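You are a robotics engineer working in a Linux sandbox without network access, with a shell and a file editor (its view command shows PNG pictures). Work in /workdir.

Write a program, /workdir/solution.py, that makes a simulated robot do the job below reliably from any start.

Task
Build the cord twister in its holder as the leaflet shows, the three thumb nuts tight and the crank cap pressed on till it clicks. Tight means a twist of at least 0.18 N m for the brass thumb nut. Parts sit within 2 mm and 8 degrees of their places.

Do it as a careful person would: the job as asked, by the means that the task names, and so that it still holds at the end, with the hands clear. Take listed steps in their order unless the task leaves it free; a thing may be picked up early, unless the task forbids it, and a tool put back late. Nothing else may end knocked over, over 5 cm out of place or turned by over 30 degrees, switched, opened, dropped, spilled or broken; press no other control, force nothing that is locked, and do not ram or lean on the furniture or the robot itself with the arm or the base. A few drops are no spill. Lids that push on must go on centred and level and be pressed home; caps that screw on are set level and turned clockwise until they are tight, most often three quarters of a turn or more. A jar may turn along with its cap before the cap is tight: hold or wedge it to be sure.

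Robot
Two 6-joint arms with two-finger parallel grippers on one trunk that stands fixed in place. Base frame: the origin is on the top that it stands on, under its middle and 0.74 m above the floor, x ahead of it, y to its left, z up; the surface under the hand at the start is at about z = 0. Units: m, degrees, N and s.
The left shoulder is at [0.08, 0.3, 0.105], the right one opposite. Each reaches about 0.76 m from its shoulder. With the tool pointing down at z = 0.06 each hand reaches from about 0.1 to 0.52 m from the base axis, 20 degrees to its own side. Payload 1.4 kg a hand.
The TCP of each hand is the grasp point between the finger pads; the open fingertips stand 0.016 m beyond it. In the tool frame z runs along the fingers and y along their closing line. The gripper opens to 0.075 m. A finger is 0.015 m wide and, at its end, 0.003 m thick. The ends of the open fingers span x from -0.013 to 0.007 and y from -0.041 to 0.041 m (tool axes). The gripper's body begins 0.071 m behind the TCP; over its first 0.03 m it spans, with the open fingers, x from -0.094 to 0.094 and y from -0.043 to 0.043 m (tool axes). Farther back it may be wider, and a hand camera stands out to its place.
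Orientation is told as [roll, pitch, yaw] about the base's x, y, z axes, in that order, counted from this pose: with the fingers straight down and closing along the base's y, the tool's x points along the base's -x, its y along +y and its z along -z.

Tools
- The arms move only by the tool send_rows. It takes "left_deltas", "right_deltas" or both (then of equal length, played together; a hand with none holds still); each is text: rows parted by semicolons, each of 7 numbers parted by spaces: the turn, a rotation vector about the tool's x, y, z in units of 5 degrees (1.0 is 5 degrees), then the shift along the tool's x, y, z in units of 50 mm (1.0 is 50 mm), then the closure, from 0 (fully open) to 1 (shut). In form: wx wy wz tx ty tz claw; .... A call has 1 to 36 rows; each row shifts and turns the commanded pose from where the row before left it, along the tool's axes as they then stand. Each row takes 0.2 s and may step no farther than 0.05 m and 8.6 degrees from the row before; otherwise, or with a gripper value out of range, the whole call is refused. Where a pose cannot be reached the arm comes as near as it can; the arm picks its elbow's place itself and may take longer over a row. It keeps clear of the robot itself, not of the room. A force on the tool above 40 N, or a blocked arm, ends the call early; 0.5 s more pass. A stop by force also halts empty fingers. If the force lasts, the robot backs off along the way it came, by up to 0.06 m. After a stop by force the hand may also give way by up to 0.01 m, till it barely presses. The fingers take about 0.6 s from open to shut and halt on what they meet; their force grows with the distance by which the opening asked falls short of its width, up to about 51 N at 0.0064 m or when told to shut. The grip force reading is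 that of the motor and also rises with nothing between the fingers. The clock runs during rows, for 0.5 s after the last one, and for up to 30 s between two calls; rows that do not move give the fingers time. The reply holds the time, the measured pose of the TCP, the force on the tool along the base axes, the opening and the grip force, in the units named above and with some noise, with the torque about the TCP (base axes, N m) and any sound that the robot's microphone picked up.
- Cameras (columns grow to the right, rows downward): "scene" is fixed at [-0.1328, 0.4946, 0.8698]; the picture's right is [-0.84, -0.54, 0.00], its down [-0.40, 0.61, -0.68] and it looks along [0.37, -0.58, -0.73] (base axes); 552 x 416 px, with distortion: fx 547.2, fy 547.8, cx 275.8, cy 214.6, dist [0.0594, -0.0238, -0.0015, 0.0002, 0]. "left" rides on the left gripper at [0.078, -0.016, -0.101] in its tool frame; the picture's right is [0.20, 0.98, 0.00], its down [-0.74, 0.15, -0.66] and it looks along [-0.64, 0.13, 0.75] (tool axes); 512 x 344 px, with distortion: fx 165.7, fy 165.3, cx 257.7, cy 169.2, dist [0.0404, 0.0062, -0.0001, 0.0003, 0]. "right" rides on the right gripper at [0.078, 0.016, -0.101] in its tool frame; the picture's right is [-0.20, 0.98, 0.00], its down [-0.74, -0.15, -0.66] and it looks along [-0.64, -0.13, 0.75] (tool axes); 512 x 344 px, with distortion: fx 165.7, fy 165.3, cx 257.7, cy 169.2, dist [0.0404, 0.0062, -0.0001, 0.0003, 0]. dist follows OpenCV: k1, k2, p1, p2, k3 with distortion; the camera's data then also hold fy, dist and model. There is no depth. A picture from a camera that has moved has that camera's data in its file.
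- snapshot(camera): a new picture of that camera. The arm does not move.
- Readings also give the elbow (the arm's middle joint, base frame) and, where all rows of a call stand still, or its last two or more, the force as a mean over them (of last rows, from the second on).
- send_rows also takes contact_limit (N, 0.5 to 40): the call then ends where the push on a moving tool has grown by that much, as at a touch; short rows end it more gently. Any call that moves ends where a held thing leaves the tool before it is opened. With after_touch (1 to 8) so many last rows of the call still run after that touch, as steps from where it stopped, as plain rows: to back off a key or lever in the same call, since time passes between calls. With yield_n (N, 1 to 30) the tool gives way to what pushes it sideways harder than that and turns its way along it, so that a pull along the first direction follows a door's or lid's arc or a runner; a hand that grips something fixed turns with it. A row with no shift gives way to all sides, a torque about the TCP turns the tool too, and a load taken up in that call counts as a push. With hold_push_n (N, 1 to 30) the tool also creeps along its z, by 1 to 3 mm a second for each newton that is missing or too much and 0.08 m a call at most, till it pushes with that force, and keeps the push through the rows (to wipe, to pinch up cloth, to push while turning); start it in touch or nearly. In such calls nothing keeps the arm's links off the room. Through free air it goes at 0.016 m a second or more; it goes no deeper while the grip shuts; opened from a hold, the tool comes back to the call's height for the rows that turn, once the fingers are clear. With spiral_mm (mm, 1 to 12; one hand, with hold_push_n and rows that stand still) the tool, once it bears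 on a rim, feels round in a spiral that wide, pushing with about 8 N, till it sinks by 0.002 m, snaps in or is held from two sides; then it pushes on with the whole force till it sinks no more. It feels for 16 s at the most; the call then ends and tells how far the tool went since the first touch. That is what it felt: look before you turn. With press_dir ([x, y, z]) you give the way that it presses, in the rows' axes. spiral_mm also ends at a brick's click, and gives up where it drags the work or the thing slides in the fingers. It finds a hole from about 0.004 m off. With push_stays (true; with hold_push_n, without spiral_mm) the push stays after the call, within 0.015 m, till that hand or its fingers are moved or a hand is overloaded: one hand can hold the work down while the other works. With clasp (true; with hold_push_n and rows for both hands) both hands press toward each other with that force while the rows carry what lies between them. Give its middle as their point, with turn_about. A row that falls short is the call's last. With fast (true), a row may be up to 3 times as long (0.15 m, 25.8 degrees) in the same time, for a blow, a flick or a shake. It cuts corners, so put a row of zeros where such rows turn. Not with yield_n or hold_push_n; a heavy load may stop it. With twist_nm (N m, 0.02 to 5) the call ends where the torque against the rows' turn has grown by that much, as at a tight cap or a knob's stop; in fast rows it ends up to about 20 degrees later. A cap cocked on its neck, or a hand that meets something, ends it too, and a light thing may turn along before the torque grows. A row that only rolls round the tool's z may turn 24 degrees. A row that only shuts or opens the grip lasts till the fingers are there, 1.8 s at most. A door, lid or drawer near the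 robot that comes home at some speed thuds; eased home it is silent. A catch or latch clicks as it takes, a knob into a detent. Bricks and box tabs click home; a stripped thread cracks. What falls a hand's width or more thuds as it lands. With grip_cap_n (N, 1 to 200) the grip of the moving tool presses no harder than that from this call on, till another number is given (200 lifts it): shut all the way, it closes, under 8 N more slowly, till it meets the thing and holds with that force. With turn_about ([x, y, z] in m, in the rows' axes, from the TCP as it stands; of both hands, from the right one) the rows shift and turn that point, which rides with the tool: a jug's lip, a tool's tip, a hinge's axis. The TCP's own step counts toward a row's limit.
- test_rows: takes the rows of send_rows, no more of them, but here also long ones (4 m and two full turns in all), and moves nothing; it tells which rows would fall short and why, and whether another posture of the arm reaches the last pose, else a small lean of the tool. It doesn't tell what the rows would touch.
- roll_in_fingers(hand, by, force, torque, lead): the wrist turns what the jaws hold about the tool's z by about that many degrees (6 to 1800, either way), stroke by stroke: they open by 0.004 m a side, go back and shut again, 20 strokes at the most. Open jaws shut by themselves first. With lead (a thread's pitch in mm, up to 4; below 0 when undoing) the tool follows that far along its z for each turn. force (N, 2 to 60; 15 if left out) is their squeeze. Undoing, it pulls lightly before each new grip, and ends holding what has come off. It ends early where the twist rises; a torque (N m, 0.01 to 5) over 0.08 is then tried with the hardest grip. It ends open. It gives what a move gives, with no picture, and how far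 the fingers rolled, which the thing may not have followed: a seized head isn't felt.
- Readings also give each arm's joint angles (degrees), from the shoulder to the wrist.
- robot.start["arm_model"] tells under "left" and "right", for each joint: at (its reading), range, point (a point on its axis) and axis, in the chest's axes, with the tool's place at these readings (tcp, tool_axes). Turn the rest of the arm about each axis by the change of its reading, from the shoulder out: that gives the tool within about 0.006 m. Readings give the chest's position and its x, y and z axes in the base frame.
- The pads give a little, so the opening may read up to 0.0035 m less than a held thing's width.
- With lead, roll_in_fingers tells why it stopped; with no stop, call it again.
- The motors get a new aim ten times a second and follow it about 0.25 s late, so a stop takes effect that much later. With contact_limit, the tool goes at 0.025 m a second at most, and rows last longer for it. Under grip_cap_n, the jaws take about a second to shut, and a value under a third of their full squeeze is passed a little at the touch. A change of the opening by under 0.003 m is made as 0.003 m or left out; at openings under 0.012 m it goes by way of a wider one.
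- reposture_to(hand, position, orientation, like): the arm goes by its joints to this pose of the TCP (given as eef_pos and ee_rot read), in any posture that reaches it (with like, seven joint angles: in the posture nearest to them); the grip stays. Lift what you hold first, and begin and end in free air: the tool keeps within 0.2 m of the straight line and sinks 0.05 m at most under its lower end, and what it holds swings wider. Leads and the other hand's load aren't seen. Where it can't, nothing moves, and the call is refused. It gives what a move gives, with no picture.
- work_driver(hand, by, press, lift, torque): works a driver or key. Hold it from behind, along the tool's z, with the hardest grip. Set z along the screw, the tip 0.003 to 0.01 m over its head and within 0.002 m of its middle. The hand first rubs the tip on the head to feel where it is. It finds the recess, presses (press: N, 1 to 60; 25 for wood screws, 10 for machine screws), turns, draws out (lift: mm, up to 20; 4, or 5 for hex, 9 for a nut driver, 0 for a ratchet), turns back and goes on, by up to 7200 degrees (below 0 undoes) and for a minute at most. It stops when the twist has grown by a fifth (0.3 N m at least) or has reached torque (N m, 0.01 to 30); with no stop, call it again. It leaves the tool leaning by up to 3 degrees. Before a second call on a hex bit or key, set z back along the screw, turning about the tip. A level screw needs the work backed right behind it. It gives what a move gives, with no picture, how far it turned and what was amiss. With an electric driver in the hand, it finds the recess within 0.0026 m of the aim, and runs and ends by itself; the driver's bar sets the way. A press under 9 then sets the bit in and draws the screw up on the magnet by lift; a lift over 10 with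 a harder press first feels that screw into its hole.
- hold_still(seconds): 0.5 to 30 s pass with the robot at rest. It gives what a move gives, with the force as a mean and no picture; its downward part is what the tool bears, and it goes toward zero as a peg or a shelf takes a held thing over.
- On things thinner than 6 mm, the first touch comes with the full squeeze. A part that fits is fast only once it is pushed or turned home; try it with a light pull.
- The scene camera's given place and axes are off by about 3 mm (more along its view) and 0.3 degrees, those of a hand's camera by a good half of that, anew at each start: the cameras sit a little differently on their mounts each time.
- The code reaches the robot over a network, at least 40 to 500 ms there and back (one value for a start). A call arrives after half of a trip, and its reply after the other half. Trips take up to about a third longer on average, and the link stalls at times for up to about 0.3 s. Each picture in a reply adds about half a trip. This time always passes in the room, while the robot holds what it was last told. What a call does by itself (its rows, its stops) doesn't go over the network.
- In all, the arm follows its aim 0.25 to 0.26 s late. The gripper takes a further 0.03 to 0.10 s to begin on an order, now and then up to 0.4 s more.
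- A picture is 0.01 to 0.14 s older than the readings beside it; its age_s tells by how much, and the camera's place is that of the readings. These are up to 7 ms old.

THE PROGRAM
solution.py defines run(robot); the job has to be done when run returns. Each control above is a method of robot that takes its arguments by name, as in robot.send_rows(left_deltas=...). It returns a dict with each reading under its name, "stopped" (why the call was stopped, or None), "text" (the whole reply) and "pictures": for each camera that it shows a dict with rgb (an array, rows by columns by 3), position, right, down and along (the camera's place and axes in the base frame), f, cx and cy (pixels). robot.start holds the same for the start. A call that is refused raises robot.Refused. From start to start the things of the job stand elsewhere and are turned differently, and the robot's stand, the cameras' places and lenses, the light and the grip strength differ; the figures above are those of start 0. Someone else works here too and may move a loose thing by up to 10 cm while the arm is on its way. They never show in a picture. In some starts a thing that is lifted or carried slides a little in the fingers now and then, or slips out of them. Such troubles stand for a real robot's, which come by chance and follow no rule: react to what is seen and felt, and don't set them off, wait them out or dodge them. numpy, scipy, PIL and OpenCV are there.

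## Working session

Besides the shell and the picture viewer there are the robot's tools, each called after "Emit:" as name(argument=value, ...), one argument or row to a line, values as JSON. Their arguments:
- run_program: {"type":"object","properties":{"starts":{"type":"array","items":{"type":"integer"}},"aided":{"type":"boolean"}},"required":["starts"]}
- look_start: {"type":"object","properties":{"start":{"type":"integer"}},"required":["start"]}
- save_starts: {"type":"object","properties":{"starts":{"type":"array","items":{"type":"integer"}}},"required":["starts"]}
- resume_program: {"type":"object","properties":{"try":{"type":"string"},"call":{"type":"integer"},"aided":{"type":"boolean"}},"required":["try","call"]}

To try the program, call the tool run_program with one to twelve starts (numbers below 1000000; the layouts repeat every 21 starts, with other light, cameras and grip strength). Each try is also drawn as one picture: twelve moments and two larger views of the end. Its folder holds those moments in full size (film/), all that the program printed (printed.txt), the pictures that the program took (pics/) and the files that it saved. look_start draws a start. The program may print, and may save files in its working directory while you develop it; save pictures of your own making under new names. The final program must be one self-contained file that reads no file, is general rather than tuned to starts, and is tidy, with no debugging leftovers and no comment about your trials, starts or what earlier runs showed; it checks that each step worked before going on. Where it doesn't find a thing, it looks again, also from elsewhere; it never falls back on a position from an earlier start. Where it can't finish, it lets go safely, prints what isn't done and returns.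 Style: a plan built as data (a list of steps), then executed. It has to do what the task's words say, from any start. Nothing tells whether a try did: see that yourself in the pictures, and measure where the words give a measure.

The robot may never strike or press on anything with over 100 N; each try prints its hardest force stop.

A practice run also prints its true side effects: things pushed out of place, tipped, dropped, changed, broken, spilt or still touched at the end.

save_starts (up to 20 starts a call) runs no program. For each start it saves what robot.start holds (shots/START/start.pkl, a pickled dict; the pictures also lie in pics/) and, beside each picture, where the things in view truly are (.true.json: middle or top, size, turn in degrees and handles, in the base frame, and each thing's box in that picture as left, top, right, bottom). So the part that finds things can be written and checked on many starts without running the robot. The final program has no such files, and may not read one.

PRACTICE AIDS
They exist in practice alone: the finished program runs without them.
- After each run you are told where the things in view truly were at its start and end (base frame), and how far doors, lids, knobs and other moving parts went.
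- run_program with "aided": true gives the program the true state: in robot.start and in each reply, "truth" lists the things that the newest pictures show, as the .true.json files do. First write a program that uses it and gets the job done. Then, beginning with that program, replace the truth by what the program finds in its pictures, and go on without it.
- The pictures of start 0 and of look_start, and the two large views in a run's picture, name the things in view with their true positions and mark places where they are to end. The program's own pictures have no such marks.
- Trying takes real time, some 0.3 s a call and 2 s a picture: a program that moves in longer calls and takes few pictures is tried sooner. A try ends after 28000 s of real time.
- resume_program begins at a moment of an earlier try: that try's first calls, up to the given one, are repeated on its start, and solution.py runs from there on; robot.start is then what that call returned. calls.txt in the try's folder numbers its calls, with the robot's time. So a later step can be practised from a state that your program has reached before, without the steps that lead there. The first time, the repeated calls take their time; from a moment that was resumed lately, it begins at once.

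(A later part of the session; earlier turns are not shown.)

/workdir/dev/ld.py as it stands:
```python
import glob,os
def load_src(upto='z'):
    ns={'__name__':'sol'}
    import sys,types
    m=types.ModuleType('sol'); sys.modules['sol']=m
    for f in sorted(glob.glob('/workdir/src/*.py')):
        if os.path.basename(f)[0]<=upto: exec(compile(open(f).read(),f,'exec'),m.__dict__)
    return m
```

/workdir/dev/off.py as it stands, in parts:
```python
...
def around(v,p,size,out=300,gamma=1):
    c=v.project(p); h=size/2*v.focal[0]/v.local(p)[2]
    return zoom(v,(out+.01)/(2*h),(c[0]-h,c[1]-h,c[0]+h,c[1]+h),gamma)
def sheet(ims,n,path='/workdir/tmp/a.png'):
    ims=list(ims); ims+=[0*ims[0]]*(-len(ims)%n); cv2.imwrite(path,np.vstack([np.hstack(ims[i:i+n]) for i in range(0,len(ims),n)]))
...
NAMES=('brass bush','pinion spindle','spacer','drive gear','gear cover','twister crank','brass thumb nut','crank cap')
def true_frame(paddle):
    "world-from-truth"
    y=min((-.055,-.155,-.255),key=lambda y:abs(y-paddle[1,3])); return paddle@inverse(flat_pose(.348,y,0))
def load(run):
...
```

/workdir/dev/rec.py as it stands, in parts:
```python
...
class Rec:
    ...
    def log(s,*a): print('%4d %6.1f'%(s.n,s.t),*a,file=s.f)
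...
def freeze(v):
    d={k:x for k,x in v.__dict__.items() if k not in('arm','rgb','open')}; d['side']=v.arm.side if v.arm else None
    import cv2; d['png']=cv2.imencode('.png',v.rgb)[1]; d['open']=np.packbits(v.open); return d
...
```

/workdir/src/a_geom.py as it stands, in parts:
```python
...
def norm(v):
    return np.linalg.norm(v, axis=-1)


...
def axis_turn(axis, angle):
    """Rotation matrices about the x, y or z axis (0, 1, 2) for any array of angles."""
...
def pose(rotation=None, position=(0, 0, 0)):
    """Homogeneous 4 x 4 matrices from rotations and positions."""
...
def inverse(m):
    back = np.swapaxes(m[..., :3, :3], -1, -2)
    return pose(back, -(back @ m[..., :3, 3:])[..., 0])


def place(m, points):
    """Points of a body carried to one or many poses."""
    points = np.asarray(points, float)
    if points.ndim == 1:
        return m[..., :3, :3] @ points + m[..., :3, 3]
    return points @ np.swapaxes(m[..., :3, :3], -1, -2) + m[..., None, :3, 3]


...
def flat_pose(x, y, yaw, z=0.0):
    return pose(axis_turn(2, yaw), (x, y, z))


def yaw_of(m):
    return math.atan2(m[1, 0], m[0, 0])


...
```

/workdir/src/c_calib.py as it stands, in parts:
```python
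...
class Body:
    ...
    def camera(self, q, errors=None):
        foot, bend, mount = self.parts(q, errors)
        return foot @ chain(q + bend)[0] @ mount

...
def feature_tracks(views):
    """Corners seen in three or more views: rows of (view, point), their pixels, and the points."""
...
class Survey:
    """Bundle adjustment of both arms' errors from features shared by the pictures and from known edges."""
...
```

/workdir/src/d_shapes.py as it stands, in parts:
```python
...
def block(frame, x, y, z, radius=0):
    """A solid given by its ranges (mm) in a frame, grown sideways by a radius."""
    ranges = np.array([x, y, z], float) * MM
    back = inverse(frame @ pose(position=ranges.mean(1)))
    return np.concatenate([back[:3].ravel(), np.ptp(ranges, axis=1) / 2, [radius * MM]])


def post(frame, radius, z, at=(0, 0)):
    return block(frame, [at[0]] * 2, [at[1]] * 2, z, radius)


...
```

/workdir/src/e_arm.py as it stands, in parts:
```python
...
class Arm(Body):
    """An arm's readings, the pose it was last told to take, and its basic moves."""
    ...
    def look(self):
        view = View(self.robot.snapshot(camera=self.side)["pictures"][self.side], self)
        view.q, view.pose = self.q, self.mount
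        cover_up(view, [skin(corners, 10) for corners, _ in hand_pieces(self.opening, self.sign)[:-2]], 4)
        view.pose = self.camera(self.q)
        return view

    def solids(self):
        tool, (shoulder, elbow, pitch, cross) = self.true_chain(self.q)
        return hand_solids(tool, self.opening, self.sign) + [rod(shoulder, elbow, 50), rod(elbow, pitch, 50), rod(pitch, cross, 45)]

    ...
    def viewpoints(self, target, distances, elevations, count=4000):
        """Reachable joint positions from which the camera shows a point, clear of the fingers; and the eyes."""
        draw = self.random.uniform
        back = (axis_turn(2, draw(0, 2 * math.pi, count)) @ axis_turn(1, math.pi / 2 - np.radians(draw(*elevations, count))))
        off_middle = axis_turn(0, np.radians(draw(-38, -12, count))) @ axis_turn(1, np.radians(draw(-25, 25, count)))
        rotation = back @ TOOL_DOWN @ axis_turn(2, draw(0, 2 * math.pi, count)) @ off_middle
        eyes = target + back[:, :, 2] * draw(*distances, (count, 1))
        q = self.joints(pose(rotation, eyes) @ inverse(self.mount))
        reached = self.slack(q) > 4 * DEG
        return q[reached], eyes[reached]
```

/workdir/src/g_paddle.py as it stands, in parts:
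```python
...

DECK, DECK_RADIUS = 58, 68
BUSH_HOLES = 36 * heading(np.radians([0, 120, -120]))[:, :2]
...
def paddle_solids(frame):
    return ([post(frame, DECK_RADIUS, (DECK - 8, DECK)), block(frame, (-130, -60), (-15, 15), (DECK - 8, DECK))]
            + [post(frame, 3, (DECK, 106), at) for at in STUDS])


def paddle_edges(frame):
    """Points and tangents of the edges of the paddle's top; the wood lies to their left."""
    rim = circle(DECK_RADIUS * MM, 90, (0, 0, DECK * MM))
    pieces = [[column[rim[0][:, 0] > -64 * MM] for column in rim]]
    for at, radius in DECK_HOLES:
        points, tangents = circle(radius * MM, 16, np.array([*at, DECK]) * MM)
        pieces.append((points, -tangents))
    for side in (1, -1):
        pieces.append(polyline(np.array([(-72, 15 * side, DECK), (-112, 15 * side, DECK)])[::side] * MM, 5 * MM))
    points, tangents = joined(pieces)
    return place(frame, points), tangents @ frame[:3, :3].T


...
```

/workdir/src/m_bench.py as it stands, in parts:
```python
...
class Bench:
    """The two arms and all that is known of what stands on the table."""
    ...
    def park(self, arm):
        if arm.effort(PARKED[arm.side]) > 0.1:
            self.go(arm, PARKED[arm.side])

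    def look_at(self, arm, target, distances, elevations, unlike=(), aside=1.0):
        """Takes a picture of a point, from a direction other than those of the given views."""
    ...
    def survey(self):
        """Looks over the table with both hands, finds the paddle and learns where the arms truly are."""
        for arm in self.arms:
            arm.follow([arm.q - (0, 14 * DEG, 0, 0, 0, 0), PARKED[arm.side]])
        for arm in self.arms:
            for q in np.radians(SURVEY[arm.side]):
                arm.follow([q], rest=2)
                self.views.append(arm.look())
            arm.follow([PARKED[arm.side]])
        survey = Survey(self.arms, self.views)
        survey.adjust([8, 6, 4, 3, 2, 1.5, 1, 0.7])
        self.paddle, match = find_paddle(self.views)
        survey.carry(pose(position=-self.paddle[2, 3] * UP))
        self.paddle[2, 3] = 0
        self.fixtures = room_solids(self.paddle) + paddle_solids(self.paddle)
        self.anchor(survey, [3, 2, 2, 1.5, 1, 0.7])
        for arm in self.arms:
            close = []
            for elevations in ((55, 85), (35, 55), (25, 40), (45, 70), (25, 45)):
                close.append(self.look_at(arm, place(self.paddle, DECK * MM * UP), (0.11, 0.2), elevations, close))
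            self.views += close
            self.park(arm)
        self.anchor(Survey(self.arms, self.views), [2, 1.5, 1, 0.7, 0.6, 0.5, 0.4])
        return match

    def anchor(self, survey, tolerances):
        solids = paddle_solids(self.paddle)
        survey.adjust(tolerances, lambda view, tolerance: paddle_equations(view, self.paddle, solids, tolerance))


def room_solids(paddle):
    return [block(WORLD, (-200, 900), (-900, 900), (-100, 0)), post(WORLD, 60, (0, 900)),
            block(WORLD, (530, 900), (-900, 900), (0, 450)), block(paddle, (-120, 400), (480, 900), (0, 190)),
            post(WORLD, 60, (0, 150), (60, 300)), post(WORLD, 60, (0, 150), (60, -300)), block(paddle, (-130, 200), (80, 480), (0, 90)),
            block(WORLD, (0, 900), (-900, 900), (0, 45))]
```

View /workdir/tmp/a.png

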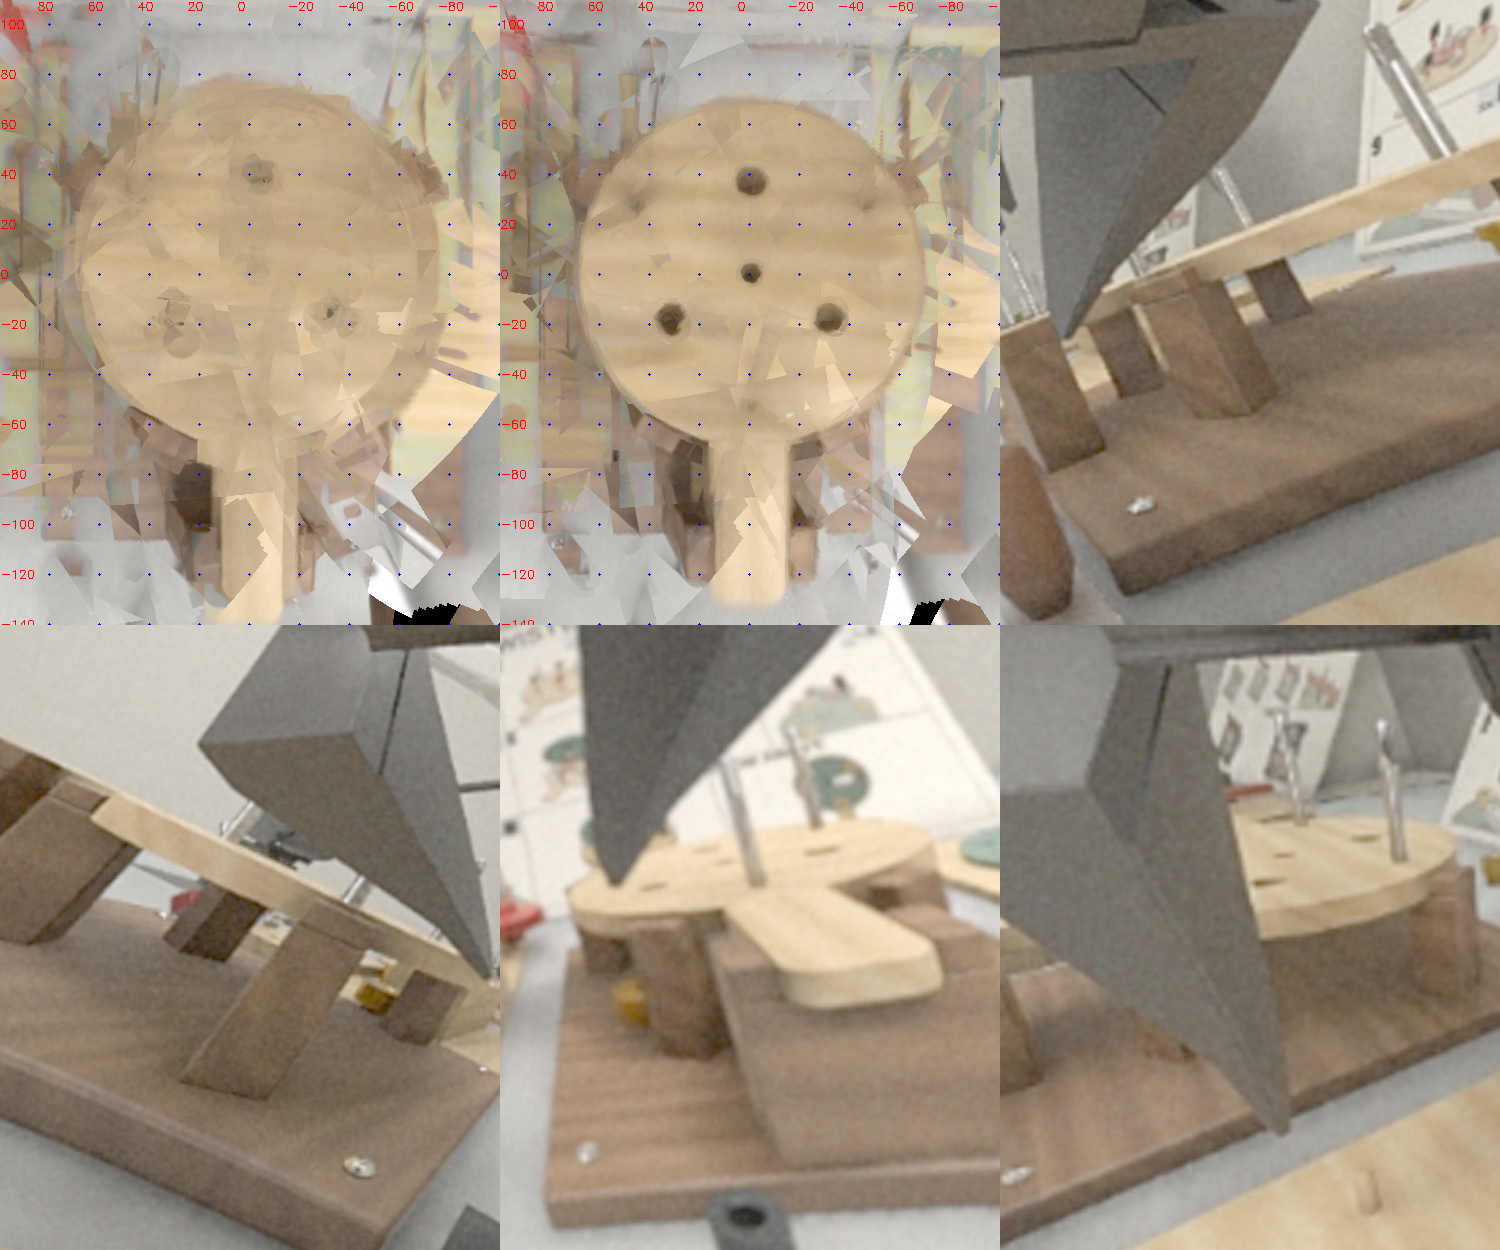

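```bash
cd /workdir; cat > tmp/t18.py <<'E'
import sys;sys.path.insert(0,'dev')
from off import *
for st in(0,1,3,4):
    b=load('runs/007_start%d'%st); _,_,P=feature_tracks(b.views); P=place(inverse(b.paddle),P)/MM
    L=P[(P[:,0]>175)&(P[:,0]<330)&(P[:,2]>15)&(np.abs(P[:,1])<300)]
    for k in range(5): c=np.polyfit(L[:,2],L[:,0],1); r=L[:,0]-np.polyval(c,L[:,2]); L=L[np.abs(r)<2*r.std()]
    print(st,len(L),c,L.min(0),L.max(0))
    Q=P[(P[:,1]>470)&(P[:,1]<800)&(P[:,0]<170)&(P[:,0]>-150)]; print(len(Q),Q[np.argsort(-Q[:,2])[:4]].round().tolist())
E
python tmp/t18.py
python - <<'E'
s=open('/workdir/src/g_paddle.py').read()
s=s.replace("DECK, DECK_RADIUS = 58, 68","DECK, DECK_RADIUS = 59, 68").replace("(DECK - 8, DECK)","(50, DECK)").replace("np.array([*at, DECK])","np.array([*at, DECK - 0.3])")
s=s.replace('''def paddle_edges(frame):''','''def holder_solids(frame):
    legs = [block(frame @ flat_pose(0, 0, angle), (58, 79), (-9.5, 9.5), (10, 56)) for angle in np.radians([60, -60, 150, -150])]
    return legs + [block(frame, (-125, 90), (-85, 85), (0, 10)), block(frame, (-122, -100), (-26, 26), (10, DECK))]


def rack_solids(frame):
    return [block(frame, (-120, 145), (115, 275), (0, 4)), block(frame, (-120, -65), (115, 275), (0, 14)),
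            block(frame, (-10, 40), (115, 275), (0, 44)), block(frame, (88, 132), (173, 217), (0, 14))]


def tray_solids(frame):
    return [block(frame, (-120, 165), (-275, -115), (0, 8))] + [post(frame, 2.5, (8, 20), (-45, y)) for y in (-140, -195, -250)]


def room_solids(frame):
    """The table, the robot's own stand, the leaflets and the neighbouring kit."""
    leaflets = frame @ pose(axis_turn(1, 18 * DEG), (0.18, 0, 0))
    feet = [solid for y in (300, -300) for solid in (post(WORLD, 48, (0, 140), (60, y)), block(WORLD, (22, 98), (y - 102, y + 102), (0, 8)))]
    return feet + [block(WORLD, (-200, 900), (-900, 900), (-100, 0)), post(WORLD, 40, (0, 900)), post(WORLD, 65, (0, 45)),
                   block(leaflets, (0, 100), (-295, 228), (0, 400)), block(leaflets, (0, 100), (410, 900), (0, 400)),
                   block(frame, (-120, 160), (360, 460), (0, 8)), block(frame, (-120, 160), (367, 455), (0, 30)),
                   block(frame, (-110, 165), (476, 900), (0, 60)), block(frame, (-100, 150), (500, 900), (0, 170)),
                   block(frame, (-130, 300), (-900, -375), (0, 35)), block(frame, (170, 300), (-900, -400), (0, 400))]


def paddle_edges(frame):''')
open('/workdir/src/g_paddle.py','w').write(s)
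s=open('/workdir/src/m_bench.py').read()
s=s[:s.index("\n\ndef room_solids")]
s=s.replace("self.fixtures = room_solids(self.paddle) + paddle_solids(self.paddle)","self.fixtures = [solid for solids in (room_solids, holder_solids, rack_solids, tray_solids, paddle_solids) for solid in solids(self.paddle)]\n        self.fixtures.append(block(WORLD, (0, 900), (-900, 900), (0, 45)))\n        self.fixtures.append(block(self.paddle, (-200, 200), (80, 480), (0, 90)))")
open('/workdir/src/m_bench.py','w').write(s)
s=open('/workdir/src/e_arm.py').read()
s=s.replace("draw(-38, -12, count)","draw(-30, -17, count)").replace("draw(-25, 25, count)","draw(-15, 15, count)")
open('/workdir/src/e_arm.py','w').write(s)
E
cat > solution.py <<'E'
import sys;sys.path.insert(0,'/workdir/dev')
from off import *
def run(robot):
    r=Rec(robot); look=Arm.look
    def look2(a): v=look(a); v.truth=r.truth; v.call=r.n; return v
    Arm.look=look2
    b=Bench(r); close=[]
    try:
        m=b.survey(); r.log('paddle',b.paddle[:3,3],np.degrees(yaw_of(b.paddle)),m,time.process_time())
        T={}
        for v in b.views:
            for t in v.truth or []:
                if 'centre' in t and t['name'] in NAMES: T[(t['name'],tuple(np.round(np.array(t['centre'])/.003)))]=t
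        M=true_frame(b.paddle); base=b.fixtures[:-2]+[block(b.paddle,(-160,190),(-310,-90),(0,8))]
        sol_=lambda t:post(pose(position=place(M,t['centre'])*[1,1,0]),max(t['size'])*500,(0,t['foot_top_z'][1]*1000))
        for a in b.arms:
            done=[]
            for t in sorted(T.values(),key=lambda t:-t['tilt']):
                p=place(M,t['centre']); under=norm((p-b.paddle[:3,3])[:2])<.085
                if (t['name'] not in done or under) and (p[1]<0.03)==(a.side=='right'):
                    done.append(t['name']); vs=[]; b.fixtures=base+[sol_(u) for u in T.values()]
                    sight=np.array(base); sol.in_sight_=in_sight
                    sol.in_sight=lambda S,e,P,d: sol.in_sight_(sight,e,P,d)
                    for el in((50,85),(30,50),(12,35)):
                        try: vs.append(b.look_at(a,p,(0.08+max(t['size'])*.6,0.2),el,vs)); vs[-1].target=t
                        except Trouble as e: r.log(t['name'],e)
                    sol.in_sight=sol.in_sight_
                    close+=vs
            b.park(a)
    except Exception: r.log(traceback.format_exc()); print('FAILED')
    pickle.dump(dict(start=robot.start,errors={a.side:a.errors for a in b.arms},paddle=b.paddle,views=[freeze(v) for v in b.views],close=[freeze(v) for v in close],calls=r.calls),open('data.pkl','wb'))
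    r.log('end',time.process_time())
E
sed -i 's/^def load_src(upto=.z.):/def load_src(upto="z"):/' dev/ld.py; python -c "
import sys;sys.path.insert(0,'dev')
from off import *
b=load('runs/007_start0'); S=Survey(b.arms,b.views); b.anchor(S,[1,.5]); print(len(room_solids(b.paddle)))"
```

```text
0 104 [  0.58 181.08] [ 191.43 -187.36   15.93] [298.69 196.5  201.96]
1 [[90.0, 505.0, 111.0]]
1 95 [  0.57 191.45] [ 199.67 -177.09   15.06] [303.1  178.65 194.26]
0 []
3 22 [  0.58 185.25] [ 196.52 -209.65   18.69] [236.47  90.58  91.04]
1 [[147.0, 580.0, 144.0]]
4 60 [  0.56 187.65] [ 198.16 -152.95   15.24] [301.35 204.04 202.1 ]
0 []
15
```

```bash
cd /workdir; sed -i 's/axis_turn(1, 18 \* DEG)/axis_turn(1, 29 * DEG)/' src/g_paddle.py; (for i in $(seq 1 200); do free -m | awk '/Mem/{print $3,$7}'; sleep 5; done > tmp/mem.txt 2>&1 &)
```

```text
(no output)
```

Emit:
run_program(
  starts=[2,3,9,10,11,12,13,14],
  aided=true,
)

```text
start 2: the program ran to its end; ended at 262 s after 124 calls; force stops 0; side effects: none; picture: runs/008_start2/film.png
truly, at the start (base frame, m): brass bush middle [0.32, 0.146, 0.012], turned -113.0 degrees; pinion spindle middle [0.448, 0.11, 0.018], turned 29.0 degrees; spacer middle [0.476, -0.025, 0.014], turned -23.0 degrees; brass bush middle [0.199, 0.054, 0.008], turned -68.0 degrees; pinion spindle middle [0.152, 0.237, 0.014], turned -67.0 degrees; spacer middle [0.313, -0.284, 0.022], turned 8.0 degrees; brass bush middle [0.099, 0.155, 0.008], turned 28.0 degrees; pinion spindle middle [0.187, 0.14, 0.01], turned -103.0 degrees; spacer middle [0.176, -0.072, 0.014], turned -165.0 degrees; drive gear middle [0.506, 0.25, 0.04], turned -95.0 degrees; gear cover middle [0.443, -0.25, 0.018], turned -90.0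 degrees; twister crank middle [0.504, -0.114, 0.02], turned 99.0 degrees; brass thumb nut middle [0.121, -0.048, 0.007], turned -10.0 degrees; brass thumb nut middle [0.172, -0.198, 0.007], turned -43.0 degrees; brass thumb nut middle [0.307, -0.161, 0.009], turned 93.0 degrees; crank cap middle [0.329, -0.235, 0.015], turned 168.0 degrees
truly, at the end (base frame, m): brass bush middle [0.32, 0.146, 0.012], turned -113.0 degrees; pinion spindle middle [0.448, 0.11, 0.018], turned 29.0 degrees; spacer middle [0.476, -0.025, 0.014], turned -23.0 degrees; brass bush middle [0.199, 0.054, 0.008], turned -68.0 degrees; pinion spindle middle [0.152, 0.237, 0.014], turned -67.0 degrees; spacer middle [0.313, -0.284, 0.022], turned 8.0 degrees; brass bush middle [0.099, 0.155, 0.008], turned 28.0 degrees; pinion spindle middle [0.187, 0.14, 0.01], turned -103.0 degrees; spacer middle [0.176, -0.072, 0.014], turned -165.0 degrees; drive gear middle [0.506, 0.25, 0.04], turned -95.0 degrees; gear cover middle [0.443, -0.25, 0.018], turned -90.0 degrees; twister crank middle [0.504, -0.114, 0.02], turned 99.0 degrees; brass thumb nut middle [0.121, -0.048, 0.007], turned -10.0 degrees; brass thumb nut middle [0.172, -0.198, 0.007], turned -43.0 degrees; brass thumb nut middle [0.307, -0.161, 0.009], turned 93.0 degrees; crank cap middle [0.329, -0.235, 0.015], turned 168.0 degrees

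start 3: the program ran to its end; ended at 307 s after 126 calls; force stops 0; side effects: none; picture: runs/008_start3/film.png
truly, at the start (base frame, m): brass bush middle [0.126, -0.086, 0.008], turned 40.0 degrees; pinion spindle middle [0.487, -0.18, 0.014], turned -87.0 degrees; spacer middle [0.455, -0.265, 0.007], turned -87.0 degrees; brass bush middle [0.421, -0.059, 0.012], turned -96.0 degrees; pinion spindle middle [0.174, 0.07, 0.01], turned -147.0 degrees; spacer middle [0.196, -0.142, 0.014], turned 57.0 degrees; brass bush middle [0.203, -0.225, 0.008], turned -111.0 degrees; pinion spindle middle [0.162, -0.404, 0.01], turned 83.0 degrees; drive gear middle [0.389, 0.051, 0.04], turned 117.0 degrees; gear cover middle [0.416, -0.557, 0.015], turned -1.0 degrees; twister crank middle [0.16, -0.278, 0.02], turned -79.0 degrees; brass thumb nut middle [0.49, -0.314, 0.007], turned 107.0 degrees; brass thumb nut middle [0.499, -0.239, 0.007], turned 7.0 degrees; brass thumb nut middle [0.221, -0.469, 0.011], turned 41.0 degrees; crank cap middle [0.083, -0.519, 0.007], turned 163.0 degrees; twister paddle middle [0.317, -0.255, 0.078], turned -90.0 degrees
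truly, at the end (base frame, m): brass bush middle [0.126, -0.086, 0.008], turned 40.0 degrees; pinion spindle middle [0.487, -0.18, 0.014], turned -87.0 degrees; spacer middle [0.455, -0.265, 0.007], turned -87.0 degrees; brass bush middle [0.421, -0.059, 0.012], turned -96.0 degrees; pinion spindle middle [0.174, 0.07, 0.01], turned -147.0 degrees; spacer middle [0.196, -0.142, 0.014], turned 57.0 degrees; brass bush middle [0.203, -0.225, 0.008], turned -111.0 degrees; pinion spindle middle [0.162, -0.404, 0.01], turned 83.0 degrees; spacer middle [0.233, -0.397, 0.022], turned -64.0 degrees; drive gear middle [0.389, 0.051, 0.04], turned 117.0 degrees; gear cover middle [0.416, -0.557, 0.015], turned -1.0 degrees; twister crank middle [0.16, -0.278, 0.02], turned -79.0 degrees; brass thumb nut middle [0.49, -0.314, 0.007], turned 107.0 degrees; brass thumb nut middle [0.499, -0.239, 0.007], turned 7.0 degrees; brass thumb nut middle [0.221, -0.469, 0.011], turned 41.0 degrees; crank cap middle [0.083, -0.519, 0.007], turned 163.0 degrees
truly, parts that move: flat box lid flap turns from 90 (shut) to 0 (open) degrees: 0 at the start, 0 to 0 on the way, 0 at the end

start 9: the program ran to its end; ended at 334 s after 136 calls; force stops 0; side effects: none; picture: runs/008_start9/film.png
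truly, at the start (base frame, m): brass bush middle [0.139, 0.104, 0.008], turned -125.0 degrees; pinion spindle middle [0.417, 0.194, 0.018], turned -126.0 degrees; spacer middle [0.11, -0.05, 0.014], turned -38.0 degrees; pinion spindle middle [0.15, -0.114, 0.014], turned -75.0 degrees; spacer middle [0.251, -0.235, 0.022], turned -70.0 degrees; brass bush middle [0.158, -0.061, 0.008], turned -63.0 degrees; pinion spindle middle [0.578, 0.229, 0.01], turned 41.0 degrees; spacer middle [0.161, -0.021, 0.014], turned 121.0 degrees; drive gear middle [0.482, -0.005, 0.04], turned -74.0 degrees; gear cover middle [0.381, -0.259, 0.018], turned -99.0 degrees; twister crank middle [0.479, -0.118, 0.02], turned 109.0 degrees; brass thumb nut middle [0.078, -0.124, 0.007], turned -114.0 degrees; brass thumb nut middle [0.102, -0.182, 0.007], turned -56.0 degrees; brass thumb nut middle [0.273, -0.185, 0.012], turned 99.0 degrees; crank cap middle [0.363, -0.16, 0.007], turned 115.0 degrees; braiding die middle [0.424, 0.326, 0.02], turned -90.0 degrees
truly, at the end (base frame, m): brass bush middle [0.139, 0.104, 0.008], turned -125.0 degrees; spacer middle [0.11, -0.05, 0.014], turned -38.0 degrees; pinion spindle middle [0.15, -0.114, 0.014], turned -75.0 degrees; spacer middle [0.251, -0.235, 0.022], turned -70.0 degrees; brass bush middle [0.158, -0.061, 0.008], turned -63.0 degrees; pinion spindle middle [0.578, 0.229, 0.01], turned 41.0 degrees; spacer middle [0.161, -0.021, 0.014], turned 121.0 degrees; drive gear middle [0.482, -0.005, 0.04], turned -74.0 degrees; gear cover middle [0.381, -0.259, 0.018], turned -99.0 degrees; twister crank middle [0.479, -0.118, 0.02], turned 109.0 degrees; brass thumb nut middle [0.078, -0.124, 0.007], turned -114.0 degrees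; brass thumb nut middle [0.102, -0.182, 0.007], turned -56.0 degrees; brass thumb nut middle [0.273, -0.185, 0.012], turned 99.0 degrees; flat box lid flap middle [0.29, -0.464, 0.002], turned to 0.0 degrees (shut 90.0, open 0.0); black thumb nut middle [0.268, 0.326, 0.015], turned -90.0 degrees; flat box left lid wing middle [0.186, -0.549, 0.002], turned to 0.0 degrees (shut 90.0, open 0.0)
truly, parts that move: flat box lid flap turns from 90 (shut) to 0 (open) degrees: 0 at the start, 0 to 0 on the way, 0 at the end; flat box lid turns from 90 (shut) to 0 (open) degrees: 0 at the start, 0 to 0 on the way, 0 at the end; flat box left lid wing turns from 90 (shut) to 0 (open) degrees: 0 at the start, 0 to 0 on the way, 0 at the end; flat box right back ear turns from 90 (shut) to 0 (open) degrees: 0 at the start, 0 to 0 on the way, 0 at the end; flat box right lid wing turns from 90 (shut) to 0 (open) degrees: 0 at the start, 0 to 0 on the way, 0 at the end

start 10: the program ran to its end; ended at 316 s after 137 calls; force stops 0; side effects: none; picture: runs/008_start10/film.png
truly, at the start (base frame, m): brass bush middle [0.17, 0.019, 0.008], turned 55.0 degrees; pinion spindle middle [0.145, 0.095, 0.014], turned 78.0 degrees; spacer middle [0.495, -0.165, 0.014], turned -95.0 degrees; brass bush middle [0.157, 0.178, 0.008], turned -13.0 degrees; pinion spindle middle [0.45, -0.06, 0.014], turned -92.0 degrees; spacer middle [0.164, -0.183, 0.014], turned 143.0 degrees; brass bush middle [0.317, 0.069, 0.012], turned 105.0 degrees; pinion spindle middle [0.381, 0.116, 0.035], turned 145.0 degrees; spacer middle [0.106, -0.161, 0.014], turned -67.0 degrees; drive gear middle [0.464, 0.1, 0.044], turned -170.0 degrees; gear cover middle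 [0.434, -0.348, 0.018], turned -84.0 degrees; twister crank middle [0.274, -0.349, 0.028], turned 38.0 degrees; brass thumb nut middle [0.433, -0.17, 0.017], turned 88.0 degrees; brass thumb nut middle [0.264, -0.113, 0.017], turned 174.0 degrees; brass thumb nut middle [0.245, -0.279, 0.011], turned 115.0 degrees; crank cap middle [0.293, -0.472, 0.007], turned -134.0 degrees
truly, at the end (base frame, m): spacer middle [0.495, -0.165, 0.014], turned -95.0 degrees; pinion spindle middle [0.45, -0.06, 0.014], turned -92.0 degrees; spacer middle [0.164, -0.183, 0.014], turned 143.0 degrees; pinion spindle middle [0.381, 0.116, 0.035], turned 145.0 degrees; spacer middle [0.106, -0.161, 0.014], turned -67.0 degrees; drive gear middle [0.464, 0.1, 0.044], turned -170.0 degrees; gear cover middle [0.434, -0.348, 0.018], turned -84.0 degrees; twister crank middle [0.274, -0.349, 0.028], turned 38.0 degrees; brass thumb nut middle [0.245, -0.279, 0.011], turned 115.0 degrees; crank cap middle [0.293, -0.472, 0.007], turned -134.0 degrees; flat box lid flap middle [0.29, -0.564, 0.002], turned to 0.0 degrees (shut 90.0, open 0.0); cover board middle [0.362, -0.355, 0.01], turned -84.0 degrees; flat box left lid wing middle [0.186, -0.649, 0.002], turned to 0.0 degrees (shut 90.0, open 0.0); flat box lid middle [0.29, -0.651, 0.002], turned to 0.0 degrees (shut 90.0, open 0.0); die bridge middle [0.368, 0.282, 0.022], turned 0.0 degrees; flat box right lid wing middle [0.394, -0.649, 0.002], turned to 0.0 degrees (shut 90.0, open 0.0)
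truly, parts that move: flat box lid flap turns from 90 (shut) to 0 (open) degrees: 0 at the start, 0 to 0 on the way, 0 at the end; flat box left lid wing turns from 90 (shut) to 0 (open) degrees: 0 at the start, 0 to 0 on the way, 0 at the end; flat box lid turns from 90 (shut) to 0 (open) degrees: 0 at the start, 0 to 0 on the way, 0 at the end; flat box right lid wing turns from 90 (shut) to 0 (open) degrees: 0 at the start, 0 to 0 on the way, 0 at the end

start 11: the program ran to its end; ended at 353 s after 147 calls; force stops 0; side effects: none; picture: runs/008_start11/film.png
truly, at the start (base frame, m): brass bush middle [0.187, 0.089, 0.008], turned -117.0 degrees; pinion spindle middle [0.129, 0.168, 0.014], turned -124.0 degrees; brass bush middle [0.177, -0.217, 0.008], turned 89.0 degrees; pinion spindle middle [0.511, 0.098, 0.012], turned -48.0 degrees; spacer middle [0.158, 0.043, 0.014], turned -34.0 degrees; brass bush middle [0.21, 0.003, 0.008], turned 90.0 degrees; pinion spindle middle [0.497, -0.1, 0.01], turned -70.0 degrees; spacer middle [0.232, -0.135, 0.024], turned 69.0 degrees; drive gear middle [0.559, 0.238, 0.04], turned 88.0 degrees; gear cover middle [0.443, -0.25, 0.018], turned -90.0 degrees; twister crank middle [0.337, -0.219, 0.028], turned 93.0 degrees; brass thumb nut middle [0.331, -0.009, 0.017], turned 89.0 degrees; brass thumb nut middle [0.128, -0.088, 0.007], turned 28.0 degrees; brass thumb nut middle [0.158, -0.288, 0.007], turned -62.0 degrees; crank cap middle [0.302, -0.368, 0.007], turned -116.0 degrees; braiding die middle [0.424, 0.326, 0.02], turned -90.0 degrees
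truly, at the end (base frame, m): pinion spindle middle [0.129, 0.168, 0.014], turned -124.0 degrees; brass bush middle [0.177, -0.217, 0.008], turned 89.0 degrees; pinion spindle middle [0.511, 0.098, 0.012], turned -48.0 degrees; brass bush middle [0.21, 0.003, 0.008], turned 90.0 degrees; pinion spindle middle [0.497, -0.1, 0.01], turned -70.0 degrees; spacer middle [0.232, -0.135, 0.024], turned 69.0 degrees; drive gear middle [0.559, 0.238, 0.04], turned 88.0 degrees; gear cover middle [0.443, -0.25, 0.018], turned -90.0 degrees; twister crank middle [0.337, -0.219, 0.028], turned 93.0 degrees; brass thumb nut middle [0.331, -0.009, 0.017], turned 89.0 degrees; brass thumb nut middle [0.128, -0.088, 0.007], turned 28.0 degrees; brass thumb nut middle [0.158, -0.288, 0.007], turned -62.0 degrees; crank cap middle [0.302, -0.368, 0.007], turned -116.0 degrees; flat box lid flap middle [0.29, -0.464, 0.002], turned to 0.0 degrees (shut 90.0, open 0.0); black thumb nut middle [0.268, 0.326, 0.015], turned -90.0 degrees; die bridge middle [0.368, 0.382, 0.022], turned 0.0 degrees
truly, parts that move: flat box lid flap turns from 90 (shut) to 0 (open) degrees: 0 at the start, 0 to 0 on the way, 0 at the end; flat box lid turns from 90 (shut) to 0 (open) degrees: 0 at the start, 0 to 0 on the way, 0 at the end; flat box left lid wing turns from 90 (shut) to 0 (open) degrees: 0 at the start, 0 to 0 on the way, 0 at the end

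start 12: the program ran to its end; ended at 169 s after 77 calls; force stops 0; side effects: none; picture: runs/008_start12/film.png
truly, at the start (base frame, m): brass bush middle [0.113, -0.102, 0.008], turned -123.0 degrees; pinion spindle middle [0.405, 0.152, 0.018], turned -6.0 degrees; spacer middle [0.499, -0.139, 0.014], turned 150.0 degrees; brass bush middle [0.124, 0.073, 0.008], turned -142.0 degrees; pinion spindle middle [0.184, 0.106, 0.014], turned -102.0 degrees; spacer middle [0.214, -0.219, 0.007], turned -102.0 degrees; brass bush middle [0.315, -0.008, 0.008], turned 42.0 degrees; pinion spindle middle [0.401, 0.022, 0.018], turned 145.0 degrees; spacer middle [0.155, -0.127, 0.014], turned -93.0 degrees; drive gear middle [0.468, 0.137, 0.044], turned -175.0 degrees; gear cover middle [0.443, -0.3, 0.018], turned -90.0 degrees; twister crank middle [0.393, -0.43, 0.02], turned 30.0 degrees; brass thumb nut middle [0.358, -0.145, 0.017], turned 62.0 degrees; brass thumb nut middle [0.268, -0.337, 0.015], turned -137.0 degrees; brass thumb nut middle [0.182, -0.35, 0.007], turned -80.0 degrees; crank cap middle [0.469, -0.021, 0.007], turned 35.0 degrees
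truly, at the end (base frame, m): brass bush middle [0.113, -0.102, 0.008], turned -123.0 degrees; pinion spindle middle [0.405, 0.152, 0.018], turned -6.0 degrees; spacer middle [0.499, -0.139, 0.014], turned 150.0 degrees; spacer middle [0.214, -0.219, 0.007], turned -102.0 degrees; pinion spindle middle [0.401, 0.022, 0.018], turned 145.0 degrees; spacer middle [0.155, -0.127, 0.014], turned -93.0 degrees; drive gear middle [0.468, 0.137, 0.044], turned -175.0 degrees; gear cover middle [0.443, -0.3, 0.018], turned -90.0 degrees; twister crank middle [0.393, -0.43, 0.02], turned 30.0 degrees; brass thumb nut middle [0.268, -0.337, 0.015], turned -137.0 degrees; brass thumb nut middle [0.182, -0.35, 0.007], turned -80.0 degrees; die bridge middle [0.368, 0.332, 0.022], turned 0.0 degrees; black thumb nut middle [0.268, 0.276, 0.015], turned -90.0 degrees; black thumb nut middle [0.338, 0.276, 0.015], turned -90.0 degrees; bridge board middle [0.368, 0.305, 0.009], turned -90.0 degrees; braiding die middle [0.424, 0.276, 0.02], turned -90.0 degrees
truly, parts that move: flat box lid flap turns from 90 (shut) to 0 (open) degrees: 0 at the start, 0 to 0 on the way, 0 at the end; flat box left lid wing turns from 90 (shut) to 0 (open) degrees: 0 at the start, 0 to 0 on the way, 0 at the end
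FAILED

start 13: the program ran to its end; ended at 337 s after 136 calls; force stops 0; side effects: none; picture: runs/008_start13/film.png
truly, at the start (base frame, m): brass bush middle [0.178, 0.181, 0.008], turned -74.0 degrees; pinion spindle middle [0.406, 0.216, 0.014], turned -80.0 degrees; spacer middle [0.286, -0.205, 0.011], turned -146.0 degrees; brass bush middle [0.318, 0.063, 0.012], turned -82.0 degrees; pinion spindle middle [0.141, -0.203, 0.01], turned -13.0 degrees; spacer middle [0.302, -0.255, 0.022], turned -67.0 degrees; brass bush middle [0.194, -0.002, 0.008], turned -57.0 degrees; pinion spindle middle [0.455, 0.047, 0.018], turned 31.0 degrees; spacer middle [0.264, -0.075, 0.024], turned -25.0 degrees; drive gear middle [0.473, -0.051, 0.04], turned -65.0 degrees; gear cover middle [0.443, -0.3, 0.018], turned -90.0 degrees; twister crank middle [0.146, -0.068, 0.02], turned -28.0 degrees; brass thumb nut middle [0.222, -0.371, 0.012], turned 118.0 degrees; brass thumb nut middle [0.411, -0.151, 0.017], turned 135.0 degrees; brass thumb nut middle [0.188, -0.271, 0.007], turned -93.0 degrees; crank cap middle [0.496, -0.15, 0.007], turned -131.0 degrees
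truly, at the end (base frame, m): brass bush middle [0.178, 0.181, 0.008], turned -74.0 degrees; pinion spindle middle [0.406, 0.216, 0.014], turned -80.0 degrees; spacer middle [0.286, -0.205, 0.011], turned -146.0 degrees; brass bush middle [0.318, 0.063, 0.012], turned -82.0 degrees; pinion spindle middle [0.141, -0.203, 0.01], turned -13.0 degrees; spacer middle [0.302, -0.255, 0.022], turned -67.0 degrees; brass bush middle [0.194, -0.002, 0.008], turned -57.0 degrees; pinion spindle middle [0.455, 0.047, 0.018], turned 31.0 degrees; spacer middle [0.264, -0.075, 0.024], turned -25.0 degrees; drive gear middle [0.473, -0.051, 0.04], turned -65.0 degrees; gear cover middle [0.443, -0.3, 0.018], turned -90.0 degrees; twister crank middle [0.146, -0.068, 0.02], turned -28.0 degrees; brass thumb nut middle [0.222, -0.371, 0.012], turned 118.0 degrees; brass thumb nut middle [0.411, -0.151, 0.017], turned 135.0 degrees; brass thumb nut middle [0.188, -0.271, 0.007], turned -93.0 degrees; crank cap middle [0.496, -0.15, 0.007], turned -131.0 degrees
truly, parts that move: flat box lid flap turns from 90 (shut) to 0 (open) degrees: 0 at the start, 0 to 0 on the way, 0 at the end; flat box left lid wing turns from 90 (shut) to 0 (open) degrees: 0 at the start, 0 to 0 on the way, 0 at the end; flat box lid turns from 90 (shut) to 0 (open) degrees: 0 at the start, 0 to 0 on the way, 0 at the end

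start 14: the program ran to its end; ended at 311 s after 130 calls; force stops 0; side effects: none; picture: runs/008_start14/film.png
truly, at the start (base frame, m): brass bush middle [0.216, 0.278, 0.008], turned 81.0 degrees; pinion spindle middle [0.217, 0.132, 0.016], turned -124.0 degrees; spacer middle [0.325, -0.256, 0.022], turned -144.0 degrees; brass bush middle [0.53, 0.207, 0.008], turned 161.0 degrees; pinion spindle middle [0.112, -0.1, 0.014], turned 96.0 degrees; spacer middle [0.499, -0.055, 0.014], turned -20.0 degrees; brass bush middle [0.16, 0.071, 0.008], turned 148.0 degrees; pinion spindle middle [0.323, 0.241, 0.014], turned -20.0 degrees; spacer middle [0.455, -0.072, 0.014], turned 82.0 degrees; drive gear middle [0.424, 0.172, 0.044], turned -95.0 degrees; gear cover middle [0.399, -0.35, 0.016], turned 95.0 degrees; twister crank middle [0.214, 0.001, 0.028], turned -121.0 degrees; brass thumb nut middle [0.213, -0.163, 0.007], turned 25.0 degrees; brass thumb nut middle [0.133, -0.17, 0.007], turned -18.0 degrees; brass thumb nut middle [0.481, -0.134, 0.007], turned 22.0 degrees; crank cap middle [0.5, -0.012, 0.007], turned 128.0 degrees
truly, at the end (base frame, m): brass bush middle [0.216, 0.278, 0.008], turned 81.0 degrees; pinion spindle middle [0.217, 0.132, 0.016], turned -124.0 degrees; spacer middle [0.325, -0.256, 0.022], turned -144.0 degrees; brass bush middle [0.53, 0.207, 0.008], turned 161.0 degrees; pinion spindle middle [0.112, -0.1, 0.014], turned 96.0 degrees; spacer middle [0.499, -0.055, 0.014], turned -20.0 degrees; brass bush middle [0.16, 0.071, 0.008], turned 148.0 degrees; pinion spindle middle [0.323, 0.241, 0.014], turned -20.0 degrees; spacer middle [0.455, -0.072, 0.014], turned 82.0 degrees; drive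 gear middle [0.424, 0.172, 0.044], turned -95.0 degrees; gear cover middle [0.399, -0.35, 0.016], turned 95.0 degrees; twister crank middle [0.214, 0.001, 0.028], turned -121.0 degrees; brass thumb nut middle [0.213, -0.163, 0.007], turned 25.0 degrees; brass thumb nut middle [0.133, -0.17, 0.007], turned -18.0 degrees; brass thumb nut middle [0.481, -0.134, 0.007], turned 22.0 degrees; crank cap middle [0.5, -0.012, 0.007], turned 128.0 degrees
```

```bash
cd /workdir; sort -n tmp/mem.txt | tail -1; tail -n 12 runs/008_start12/out.txt | cut -c1-200; tail -qn1 runs/008_*/out.txt
cat > tmp/t19.py <<'E'
import sys;sys.path.insert(0,'dev')
from off import *
import glob
out={}
for run in sorted(glob.glob('runs/00[78]_*')):
    b=load(run); T=[t for t in b.truth if t['name'] in NAMES]
    o=[]
    for t in T:
        p=place(inverse(b.paddle),t['at'])/MM
        if norm(p[:2])<80 or (-130<p[0]<-60 and abs(p[1])<40): o.append((t['name'],p.round().tolist(),t['tilt']))
    print(run[5:],len(T),o,[(t['name'][-6:],t['tilt']) for t in T if t['tilt'] not in(0,73,90)])
    for v in b.close:
        t=v.target; p=place(b.M,t['centre']); e=v.eye-p
        if t['name'] in('drive gear','pinion spindle') or t['tilt']>150:
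            im,d=around(v,p,max(t['size'])*1.35+.008,320,.8); im=np.ascontiguousarray(im[::-1,::-1])
            cv2.putText(im,'%s t%d d%d e%d'%(run[14:],t['tilt'],norm(e)*1000,np.degrees(np.arcsin(e[2]/norm(e)))),(2,12),0,.45,(0,0,255)); out.setdefault(t['name'],[]).append((norm(e)+.1*e[2]/norm(e),im))
print({k:len(v) for k,v in out.items()})
sheet([im for n,k in(('drive gear',8),('pinion spindle',4),('brass thumb nut',3),('crank cap',3)) for _,im in sorted(out.get(n,[]),key=lambda a:a[0])[:k]],6)
E
python tmp/t19.py
```

```text
1232 2751
    ~~~~~~^^^
  File "/workdir/src/m_bench.py", line 37, in park
    self.go(arm, PARKED[arm.side])
    ~~~~~~~^^^^^^^^^^^^^^^^^^^^^^^
  File "/workdir/src/m_bench.py", line 33, in go
    arm.follow(arm.route(q, self.obstacles(arm)), rest)
               ~~~~~~~~~^^^^^^^^^^^^^^^^^^^^^^^^
  File "/workdir/src/e_arm.py", line 113, in route
    raise Trouble(f"no clear way for the {self.side} arm")
sol.Trouble: no clear way for the right arm

  77  168.8 end 80.206665173
 137  315.8 end 38.555055599
 147  352.9 end 53.212669625
  77  168.8 end 80.206665173
 136  336.7 end 32.363952084
 130  310.9 end 32.132143582
 124  262.1 end 27.942122142
 126  307.1 end 49.426643729
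 136  333.5 end 33.442524041
007_start0 16 [] [('nk cap', 89)]
007_start1 16 [] [('e gear', 36), (' cover', 4), ('mb nut', 180)]
007_start3 16 [] [('s bush', 70), (' cover', 5), ('mb nut', 45)]
007_start4 16 [('brass thumb nut', [-34.0, 46.0, 17.0], 0)] [(' crank', 11), ('mb nut', 22)]
007_start6 16 [('spacer', [-13.0, -38.0, 24.0], 0), ('crank cap', [-15.0, 40.0, 17.0], 0)] [('s bush', 8), ('e gear', 36)]
007_start7 16 [] []
008_start10 16 [] [('pindle', 3), ('mb nut', 43), ('nk cap', 180)]
008_start11 16 [('brass thumb nut', [-17.0, 46.0, 17.0], 0), ('spacer', [-36.0, 1.0, 24.0], 0)] [('pindle', 80)]
008_start12 16 [('brass thumb nut', [10.0, 10.0, 17.0], 0)] []
008_start13 16 [('spacer', [-84.0, -20.0, 24.0], 0)] [('mb nut', 50)]
008_start14 16 [] [('pindle', 96), (' cover', 6), (' crank', 22)]
008_start2 16 [] [('mb nut', 15)]
008_start3 16 [] [('s bush', 70), (' cover', 5), ('mb nut', 45)]
008_start9 16 [] [('mb nut', 51), ('nk cap', 180)]
{'pinion spindle': 40, 'crank cap': 6, 'drive gear': 21}
```

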